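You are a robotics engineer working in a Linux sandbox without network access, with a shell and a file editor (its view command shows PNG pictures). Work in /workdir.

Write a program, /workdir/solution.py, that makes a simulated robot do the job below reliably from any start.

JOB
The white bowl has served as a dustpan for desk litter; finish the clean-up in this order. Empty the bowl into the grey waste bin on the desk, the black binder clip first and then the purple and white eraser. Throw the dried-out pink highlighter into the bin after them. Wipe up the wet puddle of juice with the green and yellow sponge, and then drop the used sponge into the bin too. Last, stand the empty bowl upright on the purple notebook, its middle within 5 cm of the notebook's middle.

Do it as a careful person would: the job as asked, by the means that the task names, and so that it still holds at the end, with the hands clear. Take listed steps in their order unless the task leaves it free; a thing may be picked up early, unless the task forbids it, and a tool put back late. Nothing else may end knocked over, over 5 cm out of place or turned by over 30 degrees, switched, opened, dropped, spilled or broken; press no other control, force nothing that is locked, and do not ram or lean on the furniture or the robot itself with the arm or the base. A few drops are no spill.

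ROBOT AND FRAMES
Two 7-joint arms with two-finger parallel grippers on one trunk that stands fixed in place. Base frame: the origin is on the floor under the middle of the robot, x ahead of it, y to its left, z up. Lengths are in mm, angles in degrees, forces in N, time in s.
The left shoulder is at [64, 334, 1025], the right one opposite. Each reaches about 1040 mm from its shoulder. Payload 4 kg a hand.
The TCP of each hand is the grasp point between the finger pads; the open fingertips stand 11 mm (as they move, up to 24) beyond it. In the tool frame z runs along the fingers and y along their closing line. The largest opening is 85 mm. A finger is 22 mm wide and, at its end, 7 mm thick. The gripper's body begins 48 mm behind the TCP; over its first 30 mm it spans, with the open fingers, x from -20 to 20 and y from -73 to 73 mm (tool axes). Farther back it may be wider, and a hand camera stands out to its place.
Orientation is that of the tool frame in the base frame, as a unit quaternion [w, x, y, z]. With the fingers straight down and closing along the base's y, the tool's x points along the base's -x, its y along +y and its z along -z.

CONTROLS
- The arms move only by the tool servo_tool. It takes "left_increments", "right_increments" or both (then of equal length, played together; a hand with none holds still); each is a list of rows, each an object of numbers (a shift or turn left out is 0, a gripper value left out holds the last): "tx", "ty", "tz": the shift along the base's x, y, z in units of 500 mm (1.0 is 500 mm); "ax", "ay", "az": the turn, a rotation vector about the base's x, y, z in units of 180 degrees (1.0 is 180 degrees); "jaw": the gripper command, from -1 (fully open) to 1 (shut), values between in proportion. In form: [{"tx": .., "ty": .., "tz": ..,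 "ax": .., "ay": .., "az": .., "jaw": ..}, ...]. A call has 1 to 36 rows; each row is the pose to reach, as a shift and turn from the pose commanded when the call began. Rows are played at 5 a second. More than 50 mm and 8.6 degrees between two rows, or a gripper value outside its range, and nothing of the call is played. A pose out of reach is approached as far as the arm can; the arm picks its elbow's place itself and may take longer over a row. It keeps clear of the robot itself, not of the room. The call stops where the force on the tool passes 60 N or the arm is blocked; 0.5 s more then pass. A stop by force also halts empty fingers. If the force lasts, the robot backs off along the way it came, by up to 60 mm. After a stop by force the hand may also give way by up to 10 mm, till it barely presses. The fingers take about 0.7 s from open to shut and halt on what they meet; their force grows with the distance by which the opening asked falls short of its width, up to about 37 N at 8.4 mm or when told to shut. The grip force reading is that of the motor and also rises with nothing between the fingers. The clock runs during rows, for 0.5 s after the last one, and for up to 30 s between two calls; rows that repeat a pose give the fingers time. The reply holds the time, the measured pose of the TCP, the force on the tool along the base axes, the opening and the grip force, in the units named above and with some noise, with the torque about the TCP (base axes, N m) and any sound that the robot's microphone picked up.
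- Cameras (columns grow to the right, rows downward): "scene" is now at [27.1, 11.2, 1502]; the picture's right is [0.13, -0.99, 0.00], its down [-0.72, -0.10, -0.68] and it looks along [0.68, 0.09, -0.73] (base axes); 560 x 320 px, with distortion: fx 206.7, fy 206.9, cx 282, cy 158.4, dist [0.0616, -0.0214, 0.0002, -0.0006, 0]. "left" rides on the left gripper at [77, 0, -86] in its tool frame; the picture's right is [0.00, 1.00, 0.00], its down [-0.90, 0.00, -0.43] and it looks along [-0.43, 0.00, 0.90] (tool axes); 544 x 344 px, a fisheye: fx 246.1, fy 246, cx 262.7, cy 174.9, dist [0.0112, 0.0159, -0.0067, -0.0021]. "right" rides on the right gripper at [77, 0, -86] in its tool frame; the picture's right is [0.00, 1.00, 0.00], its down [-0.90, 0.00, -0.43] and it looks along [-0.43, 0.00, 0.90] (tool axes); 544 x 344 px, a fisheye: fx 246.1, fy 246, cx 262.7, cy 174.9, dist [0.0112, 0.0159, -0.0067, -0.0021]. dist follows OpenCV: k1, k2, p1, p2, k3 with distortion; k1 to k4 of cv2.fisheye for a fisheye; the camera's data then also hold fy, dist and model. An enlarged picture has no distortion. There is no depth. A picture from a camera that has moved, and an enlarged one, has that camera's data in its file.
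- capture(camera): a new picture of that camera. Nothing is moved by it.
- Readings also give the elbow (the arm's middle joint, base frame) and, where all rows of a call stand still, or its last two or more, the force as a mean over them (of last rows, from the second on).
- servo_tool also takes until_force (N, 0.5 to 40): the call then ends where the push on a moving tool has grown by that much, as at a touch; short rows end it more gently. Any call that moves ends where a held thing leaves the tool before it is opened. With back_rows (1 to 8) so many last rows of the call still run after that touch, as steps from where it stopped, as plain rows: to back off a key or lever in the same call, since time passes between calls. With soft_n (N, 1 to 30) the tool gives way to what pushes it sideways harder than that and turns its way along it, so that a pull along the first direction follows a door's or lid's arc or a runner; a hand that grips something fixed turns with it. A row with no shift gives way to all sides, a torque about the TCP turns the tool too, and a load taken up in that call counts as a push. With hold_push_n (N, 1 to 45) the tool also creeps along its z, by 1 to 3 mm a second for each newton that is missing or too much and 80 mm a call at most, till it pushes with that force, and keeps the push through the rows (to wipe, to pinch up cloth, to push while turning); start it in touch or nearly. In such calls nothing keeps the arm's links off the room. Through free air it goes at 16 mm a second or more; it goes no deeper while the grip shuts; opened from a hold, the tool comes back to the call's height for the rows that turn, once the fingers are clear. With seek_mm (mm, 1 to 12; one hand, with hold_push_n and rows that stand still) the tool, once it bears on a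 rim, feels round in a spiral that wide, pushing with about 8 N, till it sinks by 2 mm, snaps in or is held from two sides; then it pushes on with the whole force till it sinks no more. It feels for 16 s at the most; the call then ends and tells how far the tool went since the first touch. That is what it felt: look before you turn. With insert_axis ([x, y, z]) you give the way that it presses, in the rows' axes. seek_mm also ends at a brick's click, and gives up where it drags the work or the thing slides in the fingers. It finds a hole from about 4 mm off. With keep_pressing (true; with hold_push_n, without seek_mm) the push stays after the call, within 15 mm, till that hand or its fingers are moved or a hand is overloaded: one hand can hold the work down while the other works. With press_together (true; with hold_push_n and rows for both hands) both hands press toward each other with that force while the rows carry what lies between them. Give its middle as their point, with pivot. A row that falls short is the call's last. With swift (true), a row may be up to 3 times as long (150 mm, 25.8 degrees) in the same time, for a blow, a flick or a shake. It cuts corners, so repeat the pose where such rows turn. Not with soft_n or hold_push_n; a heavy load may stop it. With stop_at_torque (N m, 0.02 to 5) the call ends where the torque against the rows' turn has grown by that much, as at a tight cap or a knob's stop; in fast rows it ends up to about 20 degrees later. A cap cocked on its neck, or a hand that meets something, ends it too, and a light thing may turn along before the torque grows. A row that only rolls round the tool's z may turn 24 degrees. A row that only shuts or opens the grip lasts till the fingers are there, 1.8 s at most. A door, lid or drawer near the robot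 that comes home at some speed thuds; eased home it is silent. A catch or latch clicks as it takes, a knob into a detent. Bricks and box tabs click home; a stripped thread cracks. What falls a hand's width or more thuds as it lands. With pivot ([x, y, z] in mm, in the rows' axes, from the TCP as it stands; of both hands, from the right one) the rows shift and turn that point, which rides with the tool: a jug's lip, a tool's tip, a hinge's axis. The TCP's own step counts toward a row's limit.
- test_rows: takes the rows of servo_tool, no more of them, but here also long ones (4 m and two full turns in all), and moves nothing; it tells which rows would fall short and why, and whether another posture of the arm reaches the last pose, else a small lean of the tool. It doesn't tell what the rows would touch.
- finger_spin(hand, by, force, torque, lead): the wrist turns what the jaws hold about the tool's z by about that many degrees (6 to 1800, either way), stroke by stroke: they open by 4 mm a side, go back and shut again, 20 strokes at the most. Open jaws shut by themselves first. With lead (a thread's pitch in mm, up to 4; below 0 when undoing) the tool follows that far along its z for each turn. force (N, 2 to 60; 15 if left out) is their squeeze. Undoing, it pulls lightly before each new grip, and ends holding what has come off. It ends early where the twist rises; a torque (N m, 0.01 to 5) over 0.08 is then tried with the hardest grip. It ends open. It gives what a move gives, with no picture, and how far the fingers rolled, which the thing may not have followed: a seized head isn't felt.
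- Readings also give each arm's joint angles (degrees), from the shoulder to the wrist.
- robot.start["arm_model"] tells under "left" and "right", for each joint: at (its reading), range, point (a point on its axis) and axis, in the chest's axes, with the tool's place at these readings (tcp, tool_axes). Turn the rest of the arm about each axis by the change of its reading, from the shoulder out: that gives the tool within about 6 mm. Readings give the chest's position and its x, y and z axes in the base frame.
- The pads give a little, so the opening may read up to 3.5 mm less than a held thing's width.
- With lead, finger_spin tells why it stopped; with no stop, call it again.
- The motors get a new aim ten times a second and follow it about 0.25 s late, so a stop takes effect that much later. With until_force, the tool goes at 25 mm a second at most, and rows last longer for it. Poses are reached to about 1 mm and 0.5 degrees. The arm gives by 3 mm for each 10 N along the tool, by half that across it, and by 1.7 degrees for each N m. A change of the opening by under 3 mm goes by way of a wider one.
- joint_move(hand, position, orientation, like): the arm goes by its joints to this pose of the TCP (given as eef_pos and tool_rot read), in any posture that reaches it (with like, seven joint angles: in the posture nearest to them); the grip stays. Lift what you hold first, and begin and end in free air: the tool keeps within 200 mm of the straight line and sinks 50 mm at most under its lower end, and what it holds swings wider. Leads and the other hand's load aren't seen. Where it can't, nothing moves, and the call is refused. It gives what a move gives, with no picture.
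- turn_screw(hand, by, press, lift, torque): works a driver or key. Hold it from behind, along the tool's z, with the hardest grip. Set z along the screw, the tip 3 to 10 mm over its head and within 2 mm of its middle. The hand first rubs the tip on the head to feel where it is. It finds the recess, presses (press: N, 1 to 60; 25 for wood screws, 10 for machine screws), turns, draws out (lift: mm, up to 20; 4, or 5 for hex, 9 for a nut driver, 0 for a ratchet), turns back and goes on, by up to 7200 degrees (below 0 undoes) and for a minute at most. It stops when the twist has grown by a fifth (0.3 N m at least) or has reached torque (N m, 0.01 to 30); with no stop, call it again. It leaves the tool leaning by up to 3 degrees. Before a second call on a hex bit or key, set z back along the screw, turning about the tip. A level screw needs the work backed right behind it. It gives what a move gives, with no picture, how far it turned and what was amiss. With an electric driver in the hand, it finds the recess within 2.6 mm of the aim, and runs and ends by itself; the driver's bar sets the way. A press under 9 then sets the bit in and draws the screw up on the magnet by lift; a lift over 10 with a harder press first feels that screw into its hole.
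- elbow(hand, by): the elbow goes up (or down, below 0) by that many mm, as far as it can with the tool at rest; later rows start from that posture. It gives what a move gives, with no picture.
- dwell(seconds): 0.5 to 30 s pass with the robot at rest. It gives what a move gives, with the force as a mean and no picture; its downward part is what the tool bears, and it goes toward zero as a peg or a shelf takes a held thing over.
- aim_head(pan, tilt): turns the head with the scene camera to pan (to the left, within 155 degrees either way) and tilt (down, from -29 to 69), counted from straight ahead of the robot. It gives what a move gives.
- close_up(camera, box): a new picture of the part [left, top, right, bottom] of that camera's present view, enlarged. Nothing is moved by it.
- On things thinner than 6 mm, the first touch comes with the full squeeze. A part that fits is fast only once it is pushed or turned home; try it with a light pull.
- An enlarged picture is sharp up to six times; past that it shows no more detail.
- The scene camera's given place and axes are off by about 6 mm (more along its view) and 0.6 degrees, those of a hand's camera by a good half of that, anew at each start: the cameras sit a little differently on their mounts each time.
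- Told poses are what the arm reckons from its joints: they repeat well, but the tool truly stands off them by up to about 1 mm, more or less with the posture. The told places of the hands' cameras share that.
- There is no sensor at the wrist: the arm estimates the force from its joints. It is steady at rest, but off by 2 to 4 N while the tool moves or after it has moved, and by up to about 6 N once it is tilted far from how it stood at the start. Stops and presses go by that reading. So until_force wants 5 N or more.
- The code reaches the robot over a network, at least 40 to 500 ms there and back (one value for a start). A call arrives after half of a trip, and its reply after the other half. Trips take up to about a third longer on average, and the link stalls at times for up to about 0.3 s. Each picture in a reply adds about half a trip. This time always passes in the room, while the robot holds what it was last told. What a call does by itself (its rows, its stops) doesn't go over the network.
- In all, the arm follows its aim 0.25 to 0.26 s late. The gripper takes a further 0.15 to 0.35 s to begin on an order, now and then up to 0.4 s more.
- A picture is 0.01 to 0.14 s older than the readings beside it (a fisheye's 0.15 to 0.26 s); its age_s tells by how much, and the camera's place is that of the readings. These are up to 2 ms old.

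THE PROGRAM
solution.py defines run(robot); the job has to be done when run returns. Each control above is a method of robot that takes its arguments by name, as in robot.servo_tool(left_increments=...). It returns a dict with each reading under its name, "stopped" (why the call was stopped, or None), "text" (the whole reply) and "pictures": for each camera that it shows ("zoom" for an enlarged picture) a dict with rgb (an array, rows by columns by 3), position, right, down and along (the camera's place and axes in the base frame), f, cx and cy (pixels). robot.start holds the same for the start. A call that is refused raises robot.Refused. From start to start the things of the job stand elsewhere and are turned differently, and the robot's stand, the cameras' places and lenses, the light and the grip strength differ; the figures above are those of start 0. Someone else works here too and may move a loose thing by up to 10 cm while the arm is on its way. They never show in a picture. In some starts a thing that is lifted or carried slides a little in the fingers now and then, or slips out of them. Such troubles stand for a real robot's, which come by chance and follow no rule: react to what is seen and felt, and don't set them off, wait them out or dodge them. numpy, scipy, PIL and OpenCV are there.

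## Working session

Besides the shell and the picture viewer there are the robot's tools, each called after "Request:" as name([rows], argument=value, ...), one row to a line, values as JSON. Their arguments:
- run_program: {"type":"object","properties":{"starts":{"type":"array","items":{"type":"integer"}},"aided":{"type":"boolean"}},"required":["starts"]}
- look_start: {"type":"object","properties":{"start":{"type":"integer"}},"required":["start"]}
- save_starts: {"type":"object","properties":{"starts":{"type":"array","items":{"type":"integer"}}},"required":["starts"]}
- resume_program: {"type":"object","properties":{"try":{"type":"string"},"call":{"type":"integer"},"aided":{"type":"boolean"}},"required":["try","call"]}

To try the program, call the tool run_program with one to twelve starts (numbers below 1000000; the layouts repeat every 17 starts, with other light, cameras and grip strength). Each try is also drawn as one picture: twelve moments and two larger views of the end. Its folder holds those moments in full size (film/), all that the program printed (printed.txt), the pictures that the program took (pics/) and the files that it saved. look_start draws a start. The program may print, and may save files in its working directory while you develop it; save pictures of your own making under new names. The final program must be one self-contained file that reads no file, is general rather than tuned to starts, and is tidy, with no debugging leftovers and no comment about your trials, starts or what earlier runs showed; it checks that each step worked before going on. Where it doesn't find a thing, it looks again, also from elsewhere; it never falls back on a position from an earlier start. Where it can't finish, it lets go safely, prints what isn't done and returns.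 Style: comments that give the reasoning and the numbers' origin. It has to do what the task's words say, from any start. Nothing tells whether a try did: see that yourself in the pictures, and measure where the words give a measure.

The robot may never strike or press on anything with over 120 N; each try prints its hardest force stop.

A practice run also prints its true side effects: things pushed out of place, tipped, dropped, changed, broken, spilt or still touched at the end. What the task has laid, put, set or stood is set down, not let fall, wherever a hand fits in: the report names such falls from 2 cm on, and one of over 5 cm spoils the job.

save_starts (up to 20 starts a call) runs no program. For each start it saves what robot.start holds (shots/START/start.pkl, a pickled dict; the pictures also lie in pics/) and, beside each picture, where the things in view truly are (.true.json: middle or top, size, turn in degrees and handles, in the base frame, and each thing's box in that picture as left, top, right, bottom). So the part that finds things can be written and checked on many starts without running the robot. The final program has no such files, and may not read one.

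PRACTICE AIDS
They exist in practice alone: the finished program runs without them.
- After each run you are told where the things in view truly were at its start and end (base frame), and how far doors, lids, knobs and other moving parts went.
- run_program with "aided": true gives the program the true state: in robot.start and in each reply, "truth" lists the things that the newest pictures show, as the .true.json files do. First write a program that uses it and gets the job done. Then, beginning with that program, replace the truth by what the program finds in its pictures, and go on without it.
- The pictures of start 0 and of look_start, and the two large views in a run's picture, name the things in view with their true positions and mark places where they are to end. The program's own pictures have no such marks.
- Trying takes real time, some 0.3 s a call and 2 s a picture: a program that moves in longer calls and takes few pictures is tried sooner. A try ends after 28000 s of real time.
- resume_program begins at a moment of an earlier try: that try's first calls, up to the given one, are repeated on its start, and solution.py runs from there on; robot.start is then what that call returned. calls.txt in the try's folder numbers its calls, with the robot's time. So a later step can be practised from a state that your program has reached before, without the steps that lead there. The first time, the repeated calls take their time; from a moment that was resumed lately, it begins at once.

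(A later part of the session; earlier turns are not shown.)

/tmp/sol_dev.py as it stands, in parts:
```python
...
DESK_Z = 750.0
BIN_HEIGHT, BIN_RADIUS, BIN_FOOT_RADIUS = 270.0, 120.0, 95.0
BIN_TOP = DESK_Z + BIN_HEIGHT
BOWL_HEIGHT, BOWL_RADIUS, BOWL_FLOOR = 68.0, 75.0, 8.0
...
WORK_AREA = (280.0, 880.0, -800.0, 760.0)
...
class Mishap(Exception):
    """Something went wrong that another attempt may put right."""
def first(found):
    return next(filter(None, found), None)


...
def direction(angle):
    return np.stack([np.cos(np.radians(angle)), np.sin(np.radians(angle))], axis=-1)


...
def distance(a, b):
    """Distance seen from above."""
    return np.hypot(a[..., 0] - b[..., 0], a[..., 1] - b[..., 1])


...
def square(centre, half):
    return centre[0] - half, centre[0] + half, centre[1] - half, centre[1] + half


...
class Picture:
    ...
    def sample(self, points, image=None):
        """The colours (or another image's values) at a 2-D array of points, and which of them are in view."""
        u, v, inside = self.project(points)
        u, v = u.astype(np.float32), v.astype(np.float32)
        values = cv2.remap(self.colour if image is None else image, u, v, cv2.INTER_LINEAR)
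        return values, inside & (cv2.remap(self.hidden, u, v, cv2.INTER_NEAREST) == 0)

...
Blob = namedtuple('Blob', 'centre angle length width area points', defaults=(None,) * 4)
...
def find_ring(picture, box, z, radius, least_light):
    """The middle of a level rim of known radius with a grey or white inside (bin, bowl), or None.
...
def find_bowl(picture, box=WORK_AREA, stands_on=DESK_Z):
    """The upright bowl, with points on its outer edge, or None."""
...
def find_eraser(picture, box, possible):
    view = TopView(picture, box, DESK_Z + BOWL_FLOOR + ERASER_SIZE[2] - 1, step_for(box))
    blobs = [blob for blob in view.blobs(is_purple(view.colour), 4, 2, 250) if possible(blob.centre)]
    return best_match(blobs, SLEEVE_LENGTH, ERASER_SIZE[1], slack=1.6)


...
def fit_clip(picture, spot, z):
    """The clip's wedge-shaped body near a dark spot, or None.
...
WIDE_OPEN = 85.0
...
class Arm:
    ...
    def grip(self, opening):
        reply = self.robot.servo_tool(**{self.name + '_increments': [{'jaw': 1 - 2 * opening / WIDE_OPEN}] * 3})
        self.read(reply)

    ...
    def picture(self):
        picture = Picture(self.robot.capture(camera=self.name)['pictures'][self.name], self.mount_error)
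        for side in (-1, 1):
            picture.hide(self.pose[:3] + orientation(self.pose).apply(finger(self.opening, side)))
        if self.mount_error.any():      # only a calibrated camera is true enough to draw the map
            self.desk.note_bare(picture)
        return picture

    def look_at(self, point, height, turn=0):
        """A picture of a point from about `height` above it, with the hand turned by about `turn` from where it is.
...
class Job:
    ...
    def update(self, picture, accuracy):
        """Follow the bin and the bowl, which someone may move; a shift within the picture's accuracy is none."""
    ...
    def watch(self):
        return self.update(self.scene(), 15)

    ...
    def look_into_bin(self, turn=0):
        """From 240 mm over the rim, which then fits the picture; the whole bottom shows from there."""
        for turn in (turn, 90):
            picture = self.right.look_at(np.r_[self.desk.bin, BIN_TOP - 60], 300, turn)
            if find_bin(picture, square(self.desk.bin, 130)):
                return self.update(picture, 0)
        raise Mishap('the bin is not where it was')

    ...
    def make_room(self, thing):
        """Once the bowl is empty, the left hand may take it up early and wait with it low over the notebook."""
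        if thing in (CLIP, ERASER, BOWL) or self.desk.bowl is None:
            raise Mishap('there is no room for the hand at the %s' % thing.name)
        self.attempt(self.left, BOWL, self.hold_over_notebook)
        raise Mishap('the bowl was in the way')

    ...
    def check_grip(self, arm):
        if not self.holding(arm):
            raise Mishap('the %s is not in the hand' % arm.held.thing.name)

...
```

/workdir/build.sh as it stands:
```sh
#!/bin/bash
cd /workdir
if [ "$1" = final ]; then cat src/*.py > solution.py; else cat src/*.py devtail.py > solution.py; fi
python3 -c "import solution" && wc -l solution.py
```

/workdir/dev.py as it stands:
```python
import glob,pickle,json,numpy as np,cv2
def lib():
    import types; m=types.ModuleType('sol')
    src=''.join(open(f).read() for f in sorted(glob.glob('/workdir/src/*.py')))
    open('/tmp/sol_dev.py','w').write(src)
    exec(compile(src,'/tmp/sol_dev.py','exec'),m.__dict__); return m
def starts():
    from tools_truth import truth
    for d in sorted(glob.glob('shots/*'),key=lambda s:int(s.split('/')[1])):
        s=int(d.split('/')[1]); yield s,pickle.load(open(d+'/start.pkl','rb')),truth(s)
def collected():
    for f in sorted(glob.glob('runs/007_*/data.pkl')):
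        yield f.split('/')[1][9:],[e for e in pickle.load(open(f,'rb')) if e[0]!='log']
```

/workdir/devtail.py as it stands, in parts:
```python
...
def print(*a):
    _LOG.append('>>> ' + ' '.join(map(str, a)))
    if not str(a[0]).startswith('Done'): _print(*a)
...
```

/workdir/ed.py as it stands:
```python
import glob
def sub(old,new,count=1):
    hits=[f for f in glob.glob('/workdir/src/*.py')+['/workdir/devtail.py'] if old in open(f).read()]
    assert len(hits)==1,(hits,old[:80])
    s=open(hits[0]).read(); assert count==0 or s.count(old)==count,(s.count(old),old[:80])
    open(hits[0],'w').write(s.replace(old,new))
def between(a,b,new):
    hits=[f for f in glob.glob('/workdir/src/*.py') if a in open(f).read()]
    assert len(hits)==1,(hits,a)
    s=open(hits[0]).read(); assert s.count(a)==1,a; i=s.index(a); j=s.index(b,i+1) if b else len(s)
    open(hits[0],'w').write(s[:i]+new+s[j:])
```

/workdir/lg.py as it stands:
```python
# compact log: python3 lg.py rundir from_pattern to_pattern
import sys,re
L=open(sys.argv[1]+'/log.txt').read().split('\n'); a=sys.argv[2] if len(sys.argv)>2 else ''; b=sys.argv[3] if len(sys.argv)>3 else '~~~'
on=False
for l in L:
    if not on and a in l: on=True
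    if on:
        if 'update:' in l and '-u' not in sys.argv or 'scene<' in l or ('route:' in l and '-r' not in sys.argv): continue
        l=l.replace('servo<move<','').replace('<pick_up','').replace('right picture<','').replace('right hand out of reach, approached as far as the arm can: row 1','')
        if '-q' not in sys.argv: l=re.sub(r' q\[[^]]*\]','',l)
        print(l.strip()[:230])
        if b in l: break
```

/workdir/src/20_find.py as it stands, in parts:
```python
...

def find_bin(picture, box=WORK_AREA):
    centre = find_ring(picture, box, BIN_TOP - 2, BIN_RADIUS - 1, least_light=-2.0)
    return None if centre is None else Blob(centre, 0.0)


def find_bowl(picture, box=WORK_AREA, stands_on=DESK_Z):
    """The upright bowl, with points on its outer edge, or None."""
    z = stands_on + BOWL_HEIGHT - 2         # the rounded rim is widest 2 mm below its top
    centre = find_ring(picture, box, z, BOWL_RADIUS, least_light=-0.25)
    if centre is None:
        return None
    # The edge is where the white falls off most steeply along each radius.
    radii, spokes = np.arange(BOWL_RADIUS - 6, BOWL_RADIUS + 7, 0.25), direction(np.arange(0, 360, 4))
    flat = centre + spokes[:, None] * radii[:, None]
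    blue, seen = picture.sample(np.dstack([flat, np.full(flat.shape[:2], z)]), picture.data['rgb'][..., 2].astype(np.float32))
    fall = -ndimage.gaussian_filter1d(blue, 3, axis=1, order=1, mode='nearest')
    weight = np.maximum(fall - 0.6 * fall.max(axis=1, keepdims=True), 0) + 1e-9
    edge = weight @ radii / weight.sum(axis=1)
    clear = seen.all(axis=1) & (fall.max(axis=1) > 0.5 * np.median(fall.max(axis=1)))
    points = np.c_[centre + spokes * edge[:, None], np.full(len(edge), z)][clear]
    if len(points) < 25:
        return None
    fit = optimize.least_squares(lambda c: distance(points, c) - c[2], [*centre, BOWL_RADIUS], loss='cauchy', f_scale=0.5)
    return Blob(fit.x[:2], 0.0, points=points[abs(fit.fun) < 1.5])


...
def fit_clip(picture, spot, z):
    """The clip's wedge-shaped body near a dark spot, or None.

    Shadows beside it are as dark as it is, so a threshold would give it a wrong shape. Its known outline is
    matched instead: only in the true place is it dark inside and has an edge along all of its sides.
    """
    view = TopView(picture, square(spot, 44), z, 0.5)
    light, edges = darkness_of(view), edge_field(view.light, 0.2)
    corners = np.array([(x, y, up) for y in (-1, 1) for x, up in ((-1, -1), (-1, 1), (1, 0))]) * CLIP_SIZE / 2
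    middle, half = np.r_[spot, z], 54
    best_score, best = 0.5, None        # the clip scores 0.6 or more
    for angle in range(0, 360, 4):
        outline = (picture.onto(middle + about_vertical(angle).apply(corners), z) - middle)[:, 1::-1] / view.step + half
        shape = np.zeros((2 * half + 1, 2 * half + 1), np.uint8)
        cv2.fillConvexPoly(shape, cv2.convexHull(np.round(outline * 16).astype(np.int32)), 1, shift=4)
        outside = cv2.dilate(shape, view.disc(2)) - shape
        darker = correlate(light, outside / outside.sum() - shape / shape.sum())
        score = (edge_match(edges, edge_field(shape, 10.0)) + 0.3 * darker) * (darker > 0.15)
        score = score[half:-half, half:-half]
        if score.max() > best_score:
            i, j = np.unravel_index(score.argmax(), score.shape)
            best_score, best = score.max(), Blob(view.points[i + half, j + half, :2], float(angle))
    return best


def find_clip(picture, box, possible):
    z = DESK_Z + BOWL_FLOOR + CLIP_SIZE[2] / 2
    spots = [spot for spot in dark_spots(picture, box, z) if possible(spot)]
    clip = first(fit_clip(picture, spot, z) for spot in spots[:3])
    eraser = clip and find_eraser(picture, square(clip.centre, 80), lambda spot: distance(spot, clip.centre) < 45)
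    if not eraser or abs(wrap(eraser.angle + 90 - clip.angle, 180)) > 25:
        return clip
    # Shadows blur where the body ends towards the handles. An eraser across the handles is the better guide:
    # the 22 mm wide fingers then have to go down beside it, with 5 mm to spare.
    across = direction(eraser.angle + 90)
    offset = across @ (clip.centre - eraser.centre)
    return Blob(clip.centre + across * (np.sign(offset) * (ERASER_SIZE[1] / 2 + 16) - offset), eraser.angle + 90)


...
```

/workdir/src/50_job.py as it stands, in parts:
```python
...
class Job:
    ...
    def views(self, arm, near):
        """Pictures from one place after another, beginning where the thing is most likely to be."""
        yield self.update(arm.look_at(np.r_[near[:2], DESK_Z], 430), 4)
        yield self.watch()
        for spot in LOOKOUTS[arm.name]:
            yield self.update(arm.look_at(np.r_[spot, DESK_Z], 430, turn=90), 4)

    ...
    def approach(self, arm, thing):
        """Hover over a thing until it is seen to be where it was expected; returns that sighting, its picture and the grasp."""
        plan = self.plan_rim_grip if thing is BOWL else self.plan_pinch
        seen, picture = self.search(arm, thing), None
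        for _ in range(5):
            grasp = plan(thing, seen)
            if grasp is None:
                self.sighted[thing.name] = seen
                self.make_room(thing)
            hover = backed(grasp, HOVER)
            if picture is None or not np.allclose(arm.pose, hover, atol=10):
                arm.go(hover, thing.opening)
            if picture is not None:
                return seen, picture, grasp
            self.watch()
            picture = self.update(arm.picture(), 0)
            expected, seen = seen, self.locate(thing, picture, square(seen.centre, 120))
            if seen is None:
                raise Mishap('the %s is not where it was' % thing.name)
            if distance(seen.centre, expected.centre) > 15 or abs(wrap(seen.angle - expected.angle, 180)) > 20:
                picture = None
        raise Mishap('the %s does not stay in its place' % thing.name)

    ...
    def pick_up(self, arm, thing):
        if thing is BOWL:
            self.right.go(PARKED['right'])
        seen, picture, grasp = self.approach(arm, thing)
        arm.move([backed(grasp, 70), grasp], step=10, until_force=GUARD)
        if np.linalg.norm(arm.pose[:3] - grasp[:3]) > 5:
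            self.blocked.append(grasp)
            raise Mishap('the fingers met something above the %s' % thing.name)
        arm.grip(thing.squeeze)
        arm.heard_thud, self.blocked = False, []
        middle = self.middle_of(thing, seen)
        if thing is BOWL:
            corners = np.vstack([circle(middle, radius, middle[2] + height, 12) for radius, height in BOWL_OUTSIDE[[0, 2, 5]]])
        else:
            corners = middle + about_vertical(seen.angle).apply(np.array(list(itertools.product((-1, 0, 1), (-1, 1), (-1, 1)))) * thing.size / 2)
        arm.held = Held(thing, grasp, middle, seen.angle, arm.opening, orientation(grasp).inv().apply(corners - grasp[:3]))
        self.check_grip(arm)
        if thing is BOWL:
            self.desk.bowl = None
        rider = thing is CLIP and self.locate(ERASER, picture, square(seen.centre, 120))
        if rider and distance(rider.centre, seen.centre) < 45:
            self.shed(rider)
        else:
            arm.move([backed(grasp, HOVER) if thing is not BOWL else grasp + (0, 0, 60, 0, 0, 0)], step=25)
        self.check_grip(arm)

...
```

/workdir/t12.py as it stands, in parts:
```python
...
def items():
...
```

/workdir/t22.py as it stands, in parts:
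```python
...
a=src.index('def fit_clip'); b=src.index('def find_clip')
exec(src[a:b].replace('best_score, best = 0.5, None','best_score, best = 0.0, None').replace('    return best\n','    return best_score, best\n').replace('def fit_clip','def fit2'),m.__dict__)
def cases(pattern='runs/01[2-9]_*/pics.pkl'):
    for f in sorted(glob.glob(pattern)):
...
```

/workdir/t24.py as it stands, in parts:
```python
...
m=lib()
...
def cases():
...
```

```bash
cd /workdir && cat > /tmp/x.py <<'E'
from ed import *
between("def find_bin(picture","def find_bowl(",'''def spokes_round(centre, radii, z):
    """Points on 90 spokes, one row for each."""
    flat = centre + direction(np.arange(0, 360, 4))[:, None] * radii[:, None]
    return np.dstack([flat, np.full(flat.shape[:2], z)])


def find_bin(picture, box=WORK_AREA):
    """The rim shows several edges within 10 mm, and the vote may mix them up. Only round the true middle do all line up."""
    def sharpness(middle):
        colours, seen = picture.sample(spokes_round(middle, BIN_RADIUS + np.arange(-15.0, 9), BIN_TOP - 2))
        edges = np.minimum(np.linalg.norm(np.diff(colours, axis=1), axis=-1), 0.1) * seen.all(axis=1, keepdims=True)
        return edges.mean(axis=0).var()

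    centre = find_ring(picture, box, BIN_TOP - 2, BIN_RADIUS - 1, least_light=-2.0)
    if centre is None:
        return None
    return Blob(max(centre + list(itertools.product(range(-10, 11, 2), repeat=2)), key=sharpness), 0.0)


''')
sub('''    radii, spokes = np.arange(BOWL_RADIUS - 6, BOWL_RADIUS + 7, 0.25), direction(np.arange(0, 360, 4))
    flat = centre + spokes[:, None] * radii[:, None]
    blue, seen = picture.sample(np.dstack([flat, np.full(flat.shape[:2], z)]), picture.data['rgb'][..., 2].astype(np.float32))
''','''    spokes = spokes_round(centre, BOWL_RADIUS + np.arange(-6, 7, 0.25), z)
    blue, seen = picture.sample(spokes, picture.data['rgb'][..., 2].astype(np.float32))
''')
sub('''    edge = weight @ radii / weight.sum(axis=1)
''','''    edge = (spokes * weight[..., None]).sum(axis=1) / weight.sum(axis=1, keepdims=True)
''')
sub("    points = np.c_[centre + spokes * edge[:, None], np.full(len(edge), z)][clear]\n","    points = edge[clear]\n")
# the clip: best of all spots
sub('''    """The clip's wedge-shaped body near a dark spot, or None.
''','''    """The best fit of the clip's wedge-shaped body near a dark spot, with its score.
''')
sub("    best_score, best = 0.5, None        # the clip scores 0.6 or more\n","    best_score, best = 0.0, None\n")
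sub("float(angle))\n    return best\n","float(angle))\n    return best_score, best\n")
sub('''    clip = first(fit_clip(picture, spot, z) for spot in spots[:3])
    eraser = clip and find_eraser(''','''    score, clip = max((fit_clip(picture, spot, z) for spot in spots[:3]), key=lambda fit: fit[0], default=(0, None))
    if score < 0.56:        # the clip scores 0.6 to 1.1, a crisp shadow about 0.5
        return None
    eraser = find_eraser(''')
sub('''            if grasp is None:
                self.sighted[thing.name] = seen
                self.make_room(thing)
''','''            if grasp is None:
                self.make_room(thing)
''')
sub("        yield self.update(arm.look_at(np.r_[near[:2], DESK_Z], 430), 4)\n","        yield self.update(arm.look_at(np.r_[near[:2], DESK_Z], 430, turn=45), 4)\n")
sub('''        self.watch()
        self.look_into_bin()
        poses = np.array([(*self.desk.bin, BIN_TOP''','''        scene = self.watch()
        if not find_bin(scene, square(self.desk.bin, 15)):
            self.look_into_bin()
        target = self.desk.bin
        poses = np.array([(*target, BIN_TOP''')
sub('''        self.check_grip(arm)
        arm.held = None
        arm.grip(WIDE_OPEN)
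''','''        self.check_grip(arm)
        self.watch()
        self.update(arm.picture(), 15)
        if distance(self.desk.bin, target) > 25:
            raise Mishap('the bin has been moved')
        arm.held = None
        arm.grip(WIDE_OPEN)
''')
E
PYTHONPATH=. python3 /tmp/x.py && ./build.sh && cat > t25.py <<'E'
from t24 import *
D=collections.defaultdict(list)
for s,i,c,who,pic,t in cases():
    if c=='scene':
        b=m.find_bin(pic,m.square(t,30)); r=m.find_ring(pic,m.square(t,30),m.BIN_TOP-2,119,-2)
        if b: D[s].append(np.r_[b.centre-t,r-t])
for s,v in D.items(): print(s,len(v),np.mean(v,0).round(1),np.ptp(v,axis=0).round(1))
E
python3 t25.py
```

```text
1308 solution.py
300 11 [-4.   2.5 -3.8  1.8] [3.9 2.1 2.  1.8]
301 12 [ 0.7  3.2 -1.3  3.1] [1.2 2.6 1.2 1.4]
302 11 [-4.1  5.4 -3.2  3.4] [5.2 2.4 4.9 2.6]
303 1 [4.3 2.9 4.3 2.9] [0. 0. 0. 0.]
304 11 [-0.7 -2.4 -1.6 -3.7] [2.3 1.9 0.5 1.3]
306 11 [ 8.  -6.   2.8 -4.5] [2.7 3.6 0.9 1.6]
307 10 [ 0.7  1.2 -0.9  0.8] [0.5 1.2 2.2 3.2]
308 12 [ 1.9 -1.2 -0.9 -1.3] [1.9 2.5 2.2 1.4]
309 11 [-0.7  1.7 -2.7 -0.1] [0.3 1.9 0.3 1.7]
310 12 [7.6 0.6 1.8 0.8] [2.3 2.1 3.1 0.7]
311 10 [1.9 3.7 0.5 3.1] [4.8 2.5 1.5 1.6]
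```

Request:
run_program(starts=[303,312,313,314,315,316,317,318,319,320,321,322])

```text
start 303: the program ran to its end; ended at 240 s after 112 calls; force stops 0; side effects: bin was pushed out of place; picture: runs/018_start303/film.png
truly, at the start (base frame, mm): binder clip middle [523.0, -136.0, 766.0], turned -55.0 degrees; waste bin middle [575.0, 100.0, 885.0], turned -90.0 degrees; eraser middle [536.0, -133.0, 770.0], turned -56.0 degrees; highlighter middle [690.0, -130.0, 758.0], turned -90.0 degrees; sponge middle [478.0, -567.0, 766.0]; cereal bowl middle [526.0, -140.0, 784.0], turned -145.0 degrees; notebook middle [636.0, 465.0, 756.0], turned -173.0 degrees
truly, at the end (base frame, mm): waste bin middle [556.0, 43.0, 885.0], turned -90.0 degrees; cereal bowl middle [633.0, 460.0, 797.0], turned -84.0 degrees; notebook middle [636.0, 465.0, 756.0], turned -173.0 degrees
truly, parts that move: tape stop key slides from 0 (shut) to 2 (open) mm: -0 at the start, -0 to -0 on the way, -0 at the end; tape rewind key slides from 0 (shut) to 2 (open) mm: -0 at the start, -0 to -0 on the way, -0 at the end; tape play key slides from 0 (shut) to 2 (open) mm: -0 at the start, -0 to -0 on the way, -0 at the end; speed switch slides from 0 (shut) to 30 (open) mm: 0 at the start, 0 to 0 on the way, 0 at the end; tape record key slides from 0 (shut) to 2 (open) mm: -0 at the start, -0 to -0 on the way, -0 at the end; tape recorder lid turns from 0 (shut) to 100 (open) degrees: -0 at the start, -0 to -0 on the way, -0 at the end; platter turns from 0 (shut) to 360 (open) degrees: -0 at the start, -0 to -0 on the way, -0 at the end; record player start key slides from 0 (shut) to 2 (open) mm: -0 at the start, -0 to -0 on the way, -0 at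 the end
steps done 7 clock 239.9 cpu 12

start 312: the program ran to its end; ended at 282 s after 124 calls; force stops 0; side effects: none; picture: runs/018_start312/film.png
truly, at the start (base frame, mm): binder clip middle [596.0, -149.0, 766.0], turned 26.0 degrees; waste bin middle [537.0, 136.0, 885.0], turned 78.0 degrees; eraser middle [595.0, -136.0, 770.0], turned 25.0 degrees; highlighter middle [454.0, -185.0, 758.0], turned -91.0 degrees; sponge middle [485.0, -526.0, 766.0]; cereal bowl middle [600.0, -146.0, 784.0], turned -64.0 degrees; notebook middle [581.0, 415.0, 756.0], turned -163.0 degrees
truly, at the end (base frame, mm): waste bin middle [537.0, 136.0, 885.0], turned 78.0 degrees; cereal bowl middle [573.0, 409.0, 797.0], turned 101.0 degrees; notebook middle [581.0, 415.0, 756.0], turned -163.0 degrees
truly, parts that move: tape stop key slides from 0 (shut) to 2 (open) mm: -0 at the start, -0 to -0 on the way, -0 at the end; tape recorder lid turns from 0 (shut) to 100 (open) degrees: -0 at the start, -0 to -0 on the way, -0 at the end; platter turns from 0 (shut) to 360 (open) degrees: -0 at the start, -0 to -0 on the way, -0 at the end; tape rewind key slides from 0 (shut) to 2 (open) mm: -0 at the start, -0 to -0 on the way, -0 at the end; tape play key slides from 0 (shut) to 2 (open) mm: -0 at the start, -0 to -0 on the way, -0 at the end; tape record key slides from 0 (shut) to 2 (open) mm: -0 at the start, -0 to -0 on the way, -0 at the end; speed switch slides from 0 (shut) to 30 (open) mm: 0 at the start, 0 to 0 on the way, 0 at the end; record player volume knob turns from -140 (shut) to 140 (open) degrees: -140 at the start, -140 to -140 on the way, -140 at the end
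steps done 7 clock 281.6 cpu 13

start 313: the program ran to its end; ended at 257 s after 126 calls; force stops 0; side effects: none; picture: runs/018_start313/film.png
truly, at the start (base frame, mm): binder clip middle [506.0, -141.0, 766.0], turned 59.0 degrees; waste bin middle [525.0, 100.0, 885.0], turned -90.0 degrees; eraser middle [498.0, -130.0, 770.0], turned 58.0 degrees; highlighter middle [640.0, -130.0, 758.0], turned -90.0 degrees; sponge middle [611.0, -496.0, 766.0]; cereal bowl middle [508.0, -136.0, 784.0], turned -31.0 degrees; notebook middle [564.0, 368.0, 756.0], turned 5.0 degrees
truly, at the end (base frame, mm): waste bin middle [525.0, 100.0, 885.0], turned -90.0 degrees; cereal bowl middle [561.0, 365.0, 797.0], turned 132.0 degrees; notebook middle [564.0, 368.0, 756.0], turned 5.0 degrees; left tempo fader middle [452.0, -808.0, 791.0], slid to 18.0 (shut 0.0, open 36.0); left play key middle [435.0, -832.0, 787.0], slid to -0.0 (shut 0.0, open 2.0)
truly, parts that move: tape recorder lid turns from 0 (shut) to 100 (open) degrees: -0 at the start, -0 to -0 on the way, -0 at the end; tape stop key slides from 0 (shut) to 2 (open) mm: -0 at the start, -0 to -0 on the way, -0 at the end; tape rewind key slides from 0 (shut) to 2 (open) mm: -0 at the start, -0 to -0 on the way, -0 at the end; tape play key slides from 0 (shut) to 2 (open) mm: -0 at the start, -0 to -0 on the way, -0 at the end; speed switch slides from 0 (shut) to 30 (open) mm: 0 at the start, 0 to 0 on the way, 0 at the end; tape record key slides from 0 (shut) to 2 (open) mm: -0 at the start, -0 to -0 on the way, -0 at the end; platter turns from 0 (shut) to 360 (open) degrees: -0 at the start, -0 to -0 on the way, -0 at the end; record player start key slides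 from 0 (shut) to 2 (open) mm: -0 at the start, -0 to -0 on the way, -0 at the end
steps done 7 clock 256.8 cpu 13

start 314: the program ran to its end; ended at 255 s after 141 calls; force stops 0; side effects: none; picture: runs/018_start314/film.png
truly, at the start (base frame, mm): binder clip middle [464.0, -175.0, 766.0], turned 177.0 degrees; waste bin middle [480.0, 91.0, 885.0], turned 82.0 degrees; eraser middle [459.0, -187.0, 770.0], turned 176.0 degrees; highlighter middle [623.0, -183.0, 758.0], turned -73.0 degrees; sponge middle [453.0, -423.0, 766.0]; cereal bowl middle [459.0, -175.0, 784.0], turned 88.0 degrees; notebook middle [600.0, 489.0, 756.0], turned -112.0 degrees
truly, at the end (base frame, mm): waste bin middle [480.0, 91.0, 885.0], turned 82.0 degrees; eraser middle [536.0, 111.0, 760.0], turned -106.0 degrees; cereal bowl middle [599.0, 488.0, 797.0], turned 166.0 degrees; notebook middle [600.0, 489.0, 756.0], turned -112.0 degrees; left tempo fader middle [452.0, -808.0, 791.0], slid to 18.0 (shut 0.0, open 36.0); left play key middle [435.0, -832.0, 787.0], slid to -0.0 (shut 0.0, open 2.0)
truly, parts that move: tape stop key slides from 0 (shut) to 2 (open) mm: -0 at the start, -0 to -0 on the way, -0 at the end; tape rewind key slides from 0 (shut) to 2 (open) mm: -0 at the start, -0 to -0 on the way, -0 at the end; speed switch slides from 0 (shut) to 30 (open) mm: 0 at the start, 0 to 0 on the way, 0 at the end; tape play key slides from 0 (shut) to 2 (open) mm: -0 at the start, -0 to -0 on the way, -0 at the end; tape record key slides from 0 (shut) to 2 (open) mm: -0 at the start, -0 to -0 on the way, -0 at the end; tape recorder lid turns from 0 (shut) to 100 (open) degrees: -0 at the start, -0 to -0 on the way, -0 at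 the end; record player start key slides from 0 (shut) to 2 (open) mm: -0 at the start, -0 to -0 on the way, -0 at the end; platter turns from 0 (shut) to 360 (open) degrees: -0 at the start, -0 to -0 on the way, -0 at the end
Trying again: the highlighter is not in the hand
Trying again: the fingers met something above the highlighter
Trying again: the fingers met something above the highlighter
Trying again: the highlighter is not in the hand
steps done 7 clock 254.8 cpu 19

start 315: the program ran to its end; ended at 253 s after 127 calls; force stops 0; side effects: none; picture: runs/018_start315/film.png
truly, at the start (base frame, mm): binder clip middle [530.0, -70.0, 766.0], turned 83.0 degrees; waste bin middle [496.0, 183.0, 885.0], turned -80.0 degrees; eraser middle [518.0, -64.0, 770.0], turned 82.0 degrees; highlighter middle [640.0, -80.0, 758.0], turned -90.0 degrees; sponge middle [442.0, -219.0, 766.0]; cereal bowl middle [530.0, -65.0, 784.0], turned -7.0 degrees; notebook middle [470.0, 455.0, 756.0], turned 4.0 degrees
truly, at the end (base frame, mm): waste bin middle [496.0, 183.0, 885.0], turned -80.0 degrees; cereal bowl middle [466.0, 447.0, 797.0], turned -126.0 degrees; notebook middle [470.0, 455.0, 756.0], turned 4.0 degrees; left tempo fader middle [452.0, -758.0, 791.0], slid to 18.0 (shut 0.0, open 36.0); left play key middle [435.0, -782.0, 787.0], slid to -0.0 (shut 0.0, open 2.0); left pad mode key middle [453.0, -780.0, 787.0], slid to -0.0 (shut 0.0, open 2.0); left cue key middle [434.0, -808.0, 787.0], slid to -0.0 (shut 0.0, open 2.0); left deck first pad middle [469.0, -780.0, 787.0], slid to -0.0 (shut 0.0, open 2.0); left deck second pad middle [468.0, -799.0, 787.0], slid to -0.0 (shut 0.0, open 2.0); left beat key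 middle [434.0, -834.0, 787.0], slid to -0.0 (shut 0.0, open 2.0); left deck third pad middle [468.0, -819.0, 787.0], slid to -0.0 (shut 0.0, open 2.0)
truly, parts that move: tape recorder lid turns from 0 (shut) to 100 (open) degrees: -0 at the start, -0 to -0 on the way, -0 at the end; tape stop key slides from 0 (shut) to 2 (open) mm: -0 at the start, -0 to -0 on the way, -0 at the end; tape rewind key slides from 0 (shut) to 2 (open) mm: -0 at the start, -0 to -0 on the way, -0 at the end; tape play key slides from 0 (shut) to 2 (open) mm: -0 at the start, -0 to -0 on the way, -0 at the end; tape record key slides from 0 (shut) to 2 (open) mm: -0 at the start, -0 to -0 on the way, -0 at the end; speed switch slides from 0 (shut) to 30 (open) mm: 0 at the start, 0 to 0 on the way, 0 at the end; top desk drawers desk drawer slides from 0 (shut) to 385 (open) mm: 0 at the start, 0 to 0 on the way, 0 at the end; platter turns from 0 (shut) to 360 (open) degrees: -0 at the start, -0 to -0 on the way, -0 at the end
steps done 7 clock 252.7 cpu 14

start 316: the program ran to its end; ended at 219 s after 123 calls; force stops 0; side effects: none; picture: runs/018_start316/film.png
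truly, at the start (base frame, mm): binder clip middle [543.0, -155.0, 766.0], turned -81.0 degrees; waste bin middle [525.0, 126.0, 885.0], turned -95.0 degrees; eraser middle [556.0, -158.0, 770.0], turned -82.0 degrees; highlighter middle [690.0, -130.0, 758.0], turned -90.0 degrees; sponge middle [528.0, -465.0, 766.0]; cereal bowl middle [544.0, -160.0, 784.0], turned -171.0 degrees; notebook middle [574.0, 396.0, 756.0], turned 73.0 degrees
truly, at the end (base frame, mm): waste bin middle [525.0, 125.0, 885.0], turned -95.0 degrees; cereal bowl middle [566.0, 399.0, 797.0], turned -10.0 degrees; notebook middle [574.0, 396.0, 756.0], turned 73.0 degrees
truly, parts that move: tape stop key slides from 0 (shut) to 2 (open) mm: -0 at the start, -0 to -0 on the way, -0 at the end; tape rewind key slides from 0 (shut) to 2 (open) mm: -0 at the start, -0 to -0 on the way, -0 at the end; tape play key slides from 0 (shut) to 2 (open) mm: -0 at the start, -0 to -0 on the way, -0 at the end; speed switch slides from 0 (shut) to 30 (open) mm: 0 at the start, 0 to 0 on the way, 0 at the end; tape record key slides from 0 (shut) to 2 (open) mm: -0 at the start, -0 to -0 on the way, -0 at the end; platter turns from 0 (shut) to 360 (open) degrees: -0 at the start, -0 to -0 on the way, -0 at the end; tape recorder lid turns from 0 (shut) to 100 (open) degrees: -0 at the start, -0 to -0 on the way, -0 at the end; record player start key slides from 0 (shut) to 2 (open) mm: -0 at the start, -0 to -0 on the way, -0 at the end
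steps done 7 clock 218.3 cpu 13

start 317: the program ran to its end; ended at 243 s after 129 calls; force stops 0; side effects: none; picture: runs/018_start317/film.png
truly, at the start (base frame, mm): binder clip middle [520.0, -121.0, 766.0], turned 0.0 degrees; waste bin middle [525.0, 150.0, 885.0], turned -90.0 degrees; eraser middle [525.0, -108.0, 770.0], turned -1.0 degrees; highlighter middle [570.0, -11.0, 758.0], turned -13.0 degrees; sponge middle [462.0, -305.0, 766.0]; cereal bowl middle [525.0, -120.0, 784.0], turned -90.0 degrees; notebook middle [636.0, 517.0, 756.0], turned 13.0 degrees
truly, at the end (base frame, mm): waste bin middle [525.0, 150.0, 885.0], turned -90.0 degrees; cereal bowl middle [644.0, 515.0, 797.0], turned -58.0 degrees; notebook middle [636.0, 517.0, 756.0], turned 13.0 degrees; left tempo fader middle [452.0, -758.0, 791.0], slid to 18.0 (shut 0.0, open 36.0); left play key middle [435.0, -782.0, 787.0], slid to -0.0 (shut 0.0, open 2.0); left pad mode key middle [453.0, -780.0, 787.0], slid to -0.0 (shut 0.0, open 2.0); left cue key middle [434.0, -808.0, 787.0], slid to -0.0 (shut 0.0, open 2.0); left deck first pad middle [469.0, -780.0, 787.0], slid to -0.0 (shut 0.0, open 2.0); left deck second pad middle [468.0, -799.0, 787.0], slid to -0.0 (shut 0.0, open 2.0); left beat key middle [434.0, -834.0, 787.0], slid to -0.0 (shut 0.0, open 2.0); left deck third pad middle [468.0, -819.0, 787.0], slid to -0.0 (shut 0.0, open 2.0)
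truly, parts that move: platter turns from 0 (shut) to 360 (open) degrees: -0 at the start, -0 to -0 on the way, -0 at the end; tape stop key slides from 0 (shut) to 2 (open) mm: -0 at the start, -0 to -0 on the way, -0 at the end; tape rewind key slides from 0 (shut) to 2 (open) mm: -0 at the start, -0 to -0 on the way, -0 at the end; tape play key slides from 0 (shut) to 2 (open) mm: -0 at the start, -0 to -0 on the way, -0 at the end; tape record key slides from 0 (shut) to 2 (open) mm: -0 at the start, -0 to -0 on the way, -0 at the end; speed switch slides from 0 (shut) to 30 (open) mm: 0 at the start, 0 to 0 on the way, 0 at the end; tape recorder lid turns from 0 (shut) to 100 (open) degrees: -0 at the start, -0 to -0 on the way, -0 at the end; record player start key slides from 0 (shut) to 2 (open) mm: -0 at the start, -0 to -0 on the way, -0 at the end
Trying again: the highlighter is not in the hand
steps done 7 clock 243.0 cpu 14

start 318: the program ran to its end; ended at 218 s after 123 calls; force stops 0; side effects: none; picture: runs/018_start318/film.png
truly, at the start (base frame, mm): binder clip middle [517.0, -188.0, 766.0], turned -83.0 degrees; waste bin middle [487.0, 81.0, 885.0], turned -103.0 degrees; eraser middle [530.0, -191.0, 770.0], turned -84.0 degrees; highlighter middle [640.0, -180.0, 758.0], turned -90.0 degrees; sponge middle [469.0, -438.0, 766.0]; cereal bowl middle [518.0, -193.0, 784.0], turned -173.0 degrees; notebook middle [607.0, 408.0, 756.0], turned -161.0 degrees
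truly, at the end (base frame, mm): waste bin middle [487.0, 81.0, 885.0], turned -103.0 degrees; sponge middle [511.0, 138.0, 792.0]; cereal bowl middle [611.0, 410.0, 797.0], turned -105.0 degrees; notebook middle [607.0, 408.0, 756.0], turned -161.0 degrees
truly, parts that move: tape stop key slides from 0 (shut) to 2 (open) mm: -0 at the start, -0 to -0 on the way, -0 at the end; tape rewind key slides from 0 (shut) to 2 (open) mm: -0 at the start, -0 to -0 on the way, -0 at the end; tape recorder lid turns from 0 (shut) to 100 (open) degrees: -0 at the start, -0 to -0 on the way, -0 at the end; tape play key slides from 0 (shut) to 2 (open) mm: -0 at the start, -0 to -0 on the way, -0 at the end; tape record key slides from 0 (shut) to 2 (open) mm: -0 at the start, -0 to -0 on the way, -0 at the end; speed switch slides from 0 (shut) to 30 (open) mm: 0 at the start, 0 to 0 on the way, 0 at the end; platter turns from 0 (shut) to 360 (open) degrees: -0 at the start, -0 to -0 on the way, -0 at the end; top desk drawers desk drawer slides from 0 (shut) to 385 (open) mm: 0 at the start, 0 to 0 on the way, 0 at the end
steps done 7 clock 217.8 cpu 13

start 319: the program ran to its end; ended at 269 s after 123 calls; force stops 0; side effects: none; picture: runs/018_start319/film.png
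truly, at the start (base frame, mm): binder clip middle [570.0, -171.0, 766.0], turned 0.0 degrees; waste bin middle [537.0, 154.0, 885.0], turned -178.0 degrees; eraser middle [575.0, -158.0, 770.0], turned -1.0 degrees; highlighter middle [531.0, -61.0, 758.0], turned -169.0 degrees; sponge middle [517.0, -511.0, 766.0]; cereal bowl middle [575.0, -170.0, 784.0], turned -90.0 degrees; notebook middle [590.0, 475.0, 756.0], turned -130.0 degrees
truly, at the end (base frame, mm): waste bin middle [537.0, 154.0, 885.0], turned -178.0 degrees; cereal bowl middle [588.0, 471.0, 797.0], turned -18.0 degrees; notebook middle [590.0, 475.0, 756.0], turned -130.0 degrees
truly, parts that move: tape stop key slides from 0 (shut) to 2 (open) mm: -0 at the start, -0 to -0 on the way, -0 at the end; platter turns from 0 (shut) to 360 (open) degrees: -0 at the start, -0 to -0 on the way, -0 at the end; tape recorder lid turns from 0 (shut) to 100 (open) degrees: -0 at the start, -0 to -0 on the way, -0 at the end; speed switch slides from 0 (shut) to 30 (open) mm: 0 at the start, 0 to 0 on the way, 0 at the end; tape rewind key slides from 0 (shut) to 2 (open) mm: -0 at the start, -0 to -0 on the way, -0 at the end; tape play key slides from 0 (shut) to 2 (open) mm: -0 at the start, -0 to -0 on the way, -0 at the end; tape record key slides from 0 (shut) to 2 (open) mm: -0 at the start, -0 to -0 on the way, -0 at the end; record player start key slides from 0 (shut) to 2 (open) mm: -0 at the start, -0 to -0 on the way, -0 at the end
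steps done 7 clock 269.2 cpu 13

start 320: the program ran to its end; ended at 265 s after 121 calls; force stops 0; side effects: none; picture: runs/018_start320/film.png
truly, at the start (base frame, mm): binder clip middle [523.0, -136.0, 766.0], turned -55.0 degrees; waste bin middle [575.0, 100.0, 885.0], turned -90.0 degrees; eraser middle [536.0, -133.0, 770.0], turned -56.0 degrees; highlighter middle [690.0, -130.0, 758.0], turned -90.0 degrees; sponge middle [478.0, -567.0, 766.0]; cereal bowl middle [526.0, -140.0, 784.0], turned -145.0 degrees; notebook middle [636.0, 465.0, 756.0], turned -173.0 degrees
truly, at the end (base frame, mm): waste bin middle [575.0, 100.0, 885.0], turned -90.0 degrees; cereal bowl middle [630.0, 465.0, 797.0], turned -69.0 degrees; notebook middle [636.0, 465.0, 756.0], turned -173.0 degrees
truly, parts that move: tape play key slides from 0 (shut) to 2 (open) mm: -0 at the start, -0 to -0 on the way, -0 at the end; tape stop key slides from 0 (shut) to 2 (open) mm: -0 at the start, -0 to -0 on the way, -0 at the end; tape rewind key slides from 0 (shut) to 2 (open) mm: -0 at the start, -0 to -0 on the way, -0 at the end; speed switch slides from 0 (shut) to 30 (open) mm: 0 at the start, 0 to 0 on the way, 0 at the end; tape record key slides from 0 (shut) to 2 (open) mm: -0 at the start, -0 to -0 on the way, -0 at the end; tape recorder lid turns from 0 (shut) to 100 (open) degrees: -0 at the start, -0 to -0 on the way, -0 at the end; platter turns from 0 (shut) to 360 (open) degrees: -0 at the start, -0 to -0 on the way, -0 at the end; record player start key slides from 0 (shut) to 2 (open) mm: -0 at the start, -0 to -0 on the way, -0 at the end
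steps done 7 clock 264.3 cpu 13

start 321: the program ran to its end; ended at 217 s after 114 calls; force stops 0; side effects: none; picture: runs/018_start321/film.png
truly, at the start (base frame, mm): binder clip middle [526.0, -125.0, 766.0], turned 1.0 degrees; waste bin middle [489.0, 120.0, 885.0], turned 102.0 degrees; eraser middle [531.0, -112.0, 770.0], turned 0.0 degrees; highlighter middle [640.0, -130.0, 758.0], turned -90.0 degrees; sponge middle [542.0, -540.0, 766.0]; cereal bowl middle [531.0, -124.0, 784.0], turned -89.0 degrees; notebook middle [549.0, 450.0, 756.0], turned -161.0 degrees
truly, at the end (base frame, mm): waste bin middle [489.0, 120.0, 885.0], turned 102.0 degrees; cereal bowl middle [545.0, 442.0, 797.0], turned -27.0 degrees; notebook middle [549.0, 450.0, 756.0], turned -161.0 degrees; left tempo fader middle [452.0, -808.0, 791.0], slid to 18.0 (shut 0.0, open 36.0); left play key middle [435.0, -832.0, 787.0], slid to -0.0 (shut 0.0, open 2.0)
truly, parts that move: tape recorder lid turns from 0 (shut) to 100 (open) degrees: -0 at the start, -0 to -0 on the way, -0 at the end; tape stop key slides from 0 (shut) to 2 (open) mm: -0 at the start, -0 to -0 on the way, -0 at the end; tape rewind key slides from 0 (shut) to 2 (open) mm: -0 at the start, -0 to -0 on the way, -0 at the end; tape play key slides from 0 (shut) to 2 (open) mm: -0 at the start, -0 to -0 on the way, -0 at the end; tape record key slides from 0 (shut) to 2 (open) mm: -0 at the start, -0 to -0 on the way, -0 at the end; speed switch slides from 0 (shut) to 30 (open) mm: 0 at the start, 0 to 0 on the way, 0 at the end; platter turns from 0 (shut) to 360 (open) degrees: -0 at the start, -0 to -0 on the way, -0 at the end; record player start key slides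 from 0 (shut) to 2 (open) mm: -0 at the start, -0 to -0 on the way, -0 at the end
steps done 7 clock 217.1 cpu 12

start 322: the program ran to its end; ended at 247 s after 124 calls; force stops 0; side effects: none; picture: runs/018_start322/film.png
truly, at the start (base frame, mm): binder clip middle [559.0, -141.0, 766.0], turned -173.0 degrees; waste bin middle [540.0, 149.0, 885.0], turned 94.0 degrees; eraser middle [556.0, -154.0, 770.0], turned -174.0 degrees; highlighter middle [647.0, -29.0, 758.0], turned 175.0 degrees; sponge middle [556.0, -554.0, 766.0]; cereal bowl middle [554.0, -142.0, 784.0], turned 97.0 degrees; notebook middle [529.0, 426.0, 756.0], turned -12.0 degrees
truly, at the end (base frame, mm): waste bin middle [540.0, 149.0, 885.0], turned 94.0 degrees; cereal bowl middle [525.0, 419.0, 797.0], turned -83.0 degrees; notebook middle [529.0, 426.0, 756.0], turned -12.0 degrees
truly, parts that move: tape stop key slides from 0 (shut) to 2 (open) mm: -0 at the start, -0 to -0 on the way, -0 at the end; tape rewind key slides from 0 (shut) to 2 (open) mm: -0 at the start, -0 to -0 on the way, -0 at the end; tape play key slides from 0 (shut) to 2 (open) mm: -0 at the start, -0 to -0 on the way, -0 at the end; tape record key slides from 0 (shut) to 2 (open) mm: -0 at the start, -0 to -0 on the way, -0 at the end; speed switch slides from 0 (shut) to 30 (open) mm: 0 at the start, 0 to 0 on the way, 0 at the end; tape recorder lid turns from 0 (shut) to 100 (open) degrees: -0 at the start, -0 to -0 on the way, -0 at the end; platter turns from 0 (shut) to 360 (open) degrees: -0 at the start, -0 to -0 on the way, -0 at the end; record player start key slides from 0 (shut) to 2 (open) mm: -0 at the start, -0 to -0 on the way, -0 at the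 end
steps done 7 clock 246.6 cpu 13
```

```bash
cd /workdir && for r in 018_start303 017_start305; do echo == $r; grep -o "update: bin \[[^]]*\]" runs/$r/log.txt | uniq -c | tr '\n' ';'; echo; done; python3 lg.py runs/018_start303 'Done: drop the sponge' '~~~' -u -r -q | cut -c1-260
```

```text
== 018_start303
      5 update: bin [577 88];      7 update: bin [575 101];     12 update: bin [558 45];      9 update: bin [559 45];      6 update: bin [557 45];
== 017_start305
      5 update: bin [541 149];      1 update: bin [535 152];      4 update: bin [544 101];      1 update: bin [543 99];      4 update: bin [545 100];      1 update: bin [546 90];      4 update: bin [547 96];      1 update: bin [546 90];      9 update: bin [545 96];      1 update: bin [540 94];      6 update: bin [544 98];
>>> Done: drop the sponge into the bin
route: [300 -620 1150 -140 0.0 0.0] gaps [324 321 121 329]
91 t191 r go n18  pos[299 -620 1150] w85.1 f0 F[1.5 -3.3 1.5] q[-21 9.0 37 79 -5.7 94 97] e[123 -361 1440]
route: [529 -95 1078 90 0.0 14.0] gaps [247 253 45 255]
92 t195 l go<look_at<views n14  pos[529 -95 1078] w85.1 f0 F[-0.9 0.9 0.0] q[39 40 6.5 44 -15.6 88 55] e[274 163 1346]
93 pic#40 left picture<look_at<views<first<search
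update: bin [557 45] bowl [529 -141]
locate: bowl [530 -137] a0
best_grasp: [459 -118 811 75 -19.3 5.2] gaps [30 inf 33 78]
route: [426 -109 1135 75 -19.3 5.2] [426 -109 905 75 -19.3 5.2] gaps [127 62 37 105]
94 t200 l go<approach n13  pos[427 -109 904] w36.4 f0 F[0.9 -0.5 -0.9] q[65 34 12.2 92 9.1 40 43] e[165 120 1374]
update: bin [557 45] bowl [530 -137]
96 pic#42 left picture<approach
update: bin [557 45] bowl [528 -137]
locate: bowl [528 -137] a0
best_grasp: [458 -118 811 75 -19.3 5.2] gaps [30 inf 34 78]
97 t206 l pick_up n12 {'until_force': 8.0} pos[458 -118 811] w36.4 f0 F[-0.6 -0.4 -0.1] q[62 44 11.6 92 9.7 29 42] e[204 72 1324]
98 t209 l grip n3  pos[457 -118 811] w10.8 f42 F[0.2 -1.7 0.5] q[62 44 11.2 91 9.5 30 43] e[205 73 1324]
99 t212 l pick_up n5  pos[458 -119 871] w10.8 f42 F[-0.7 0.1 -3.5] q[62 39 12.2 89 8.3 37 45] e[188 97 1351]
update: bin [557 45] bowl None
101 pic#44 left picture<hold_over_notebook<stand_bowl
route: [407 -205 1135 75 -19.8 5.4] [578 408 1135 135 -14.1 -14.1] [578 408 874 135 -14.1 -14.1] gaps [63 inf 9.9 100]
102 t218 l go<hold_over_notebook<stand_bowl n20  pos[556 326 1135] w10.8 f42 F[-1.8 -1.0 -3.2] q[30 15.4 31 77 4.1 75 51] e[162 277 1430]
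103 t221 l go<hold_over_notebook<stand_bowl n10  pos[579 408 873] w10.8 f42 F[0.0 -0.9 -2.8] q[19.4 33 30 104 -5.2 31 53] e[283 258 1374]
update: bin [557 45] bowl None
105 pic#46 left picture<hold_over_notebook<stand_bowl
106 t227 l stand_bowl n20 {'until_force': 5} pos[578 408 823] w10.8 f42 F[-0.1 -1.2 -2.1] q[17.3 38 27 106 -6.6 23 53] e[314 257 1353] stopped in row 19 (left hand): the force on the tool changed by as much as was asked; the comma
107 t229 l grip<stand_bowl n3  pos[578 408 823] w36.0 f0 F[-1.5 -0.1 1.2] q[17.3 38 27 106 -6.5 24 53] e[314 257 1353]
108 t232 l stand_bowl n8  pos[554 384 917] w36.0 f0 F[0.6 -0.6 -1.0] q[26 27 32 105 -0.7 37 48] e[236 252 1399]
route: [612 504 1062 135 -7.0 12.1] gaps [151 inf 113 100]
109 t234 l go<look_at<stand_bowl n7  pos[612 504 1062] w85.1 f0 F[0.8 -0.2 -1.7] q[-21 37 9.3 53 -19.4 90 73] e[295 425 1361]
110 pic#47 left picture<look_at<stand_bowl
locate: bowl [633 465] a0
>>> Done: stand the bowl on the notebook
route: [300 -620 1150 -140 0.0 0.0] gaps [389 inf 414 329]
111 t236 r go<clear_hands n3  pos[301 -620 1150] w85.1 f0 F[1.2 -2.6 2.4] q[-21 9.1 37 79 -5.7 94 97] e[123 -361 1440]
route: [380 400 1170 60 0.0 0.0] gaps [304 inf 190 244]
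112 t240 l go<clear_hands n14  pos[379 400 1169] w85.1 f0 F[-0.4 0.2 0.5] q[-16.7 2.0 -4.4 82 0.2 96 133] e[72 339 1445]
```

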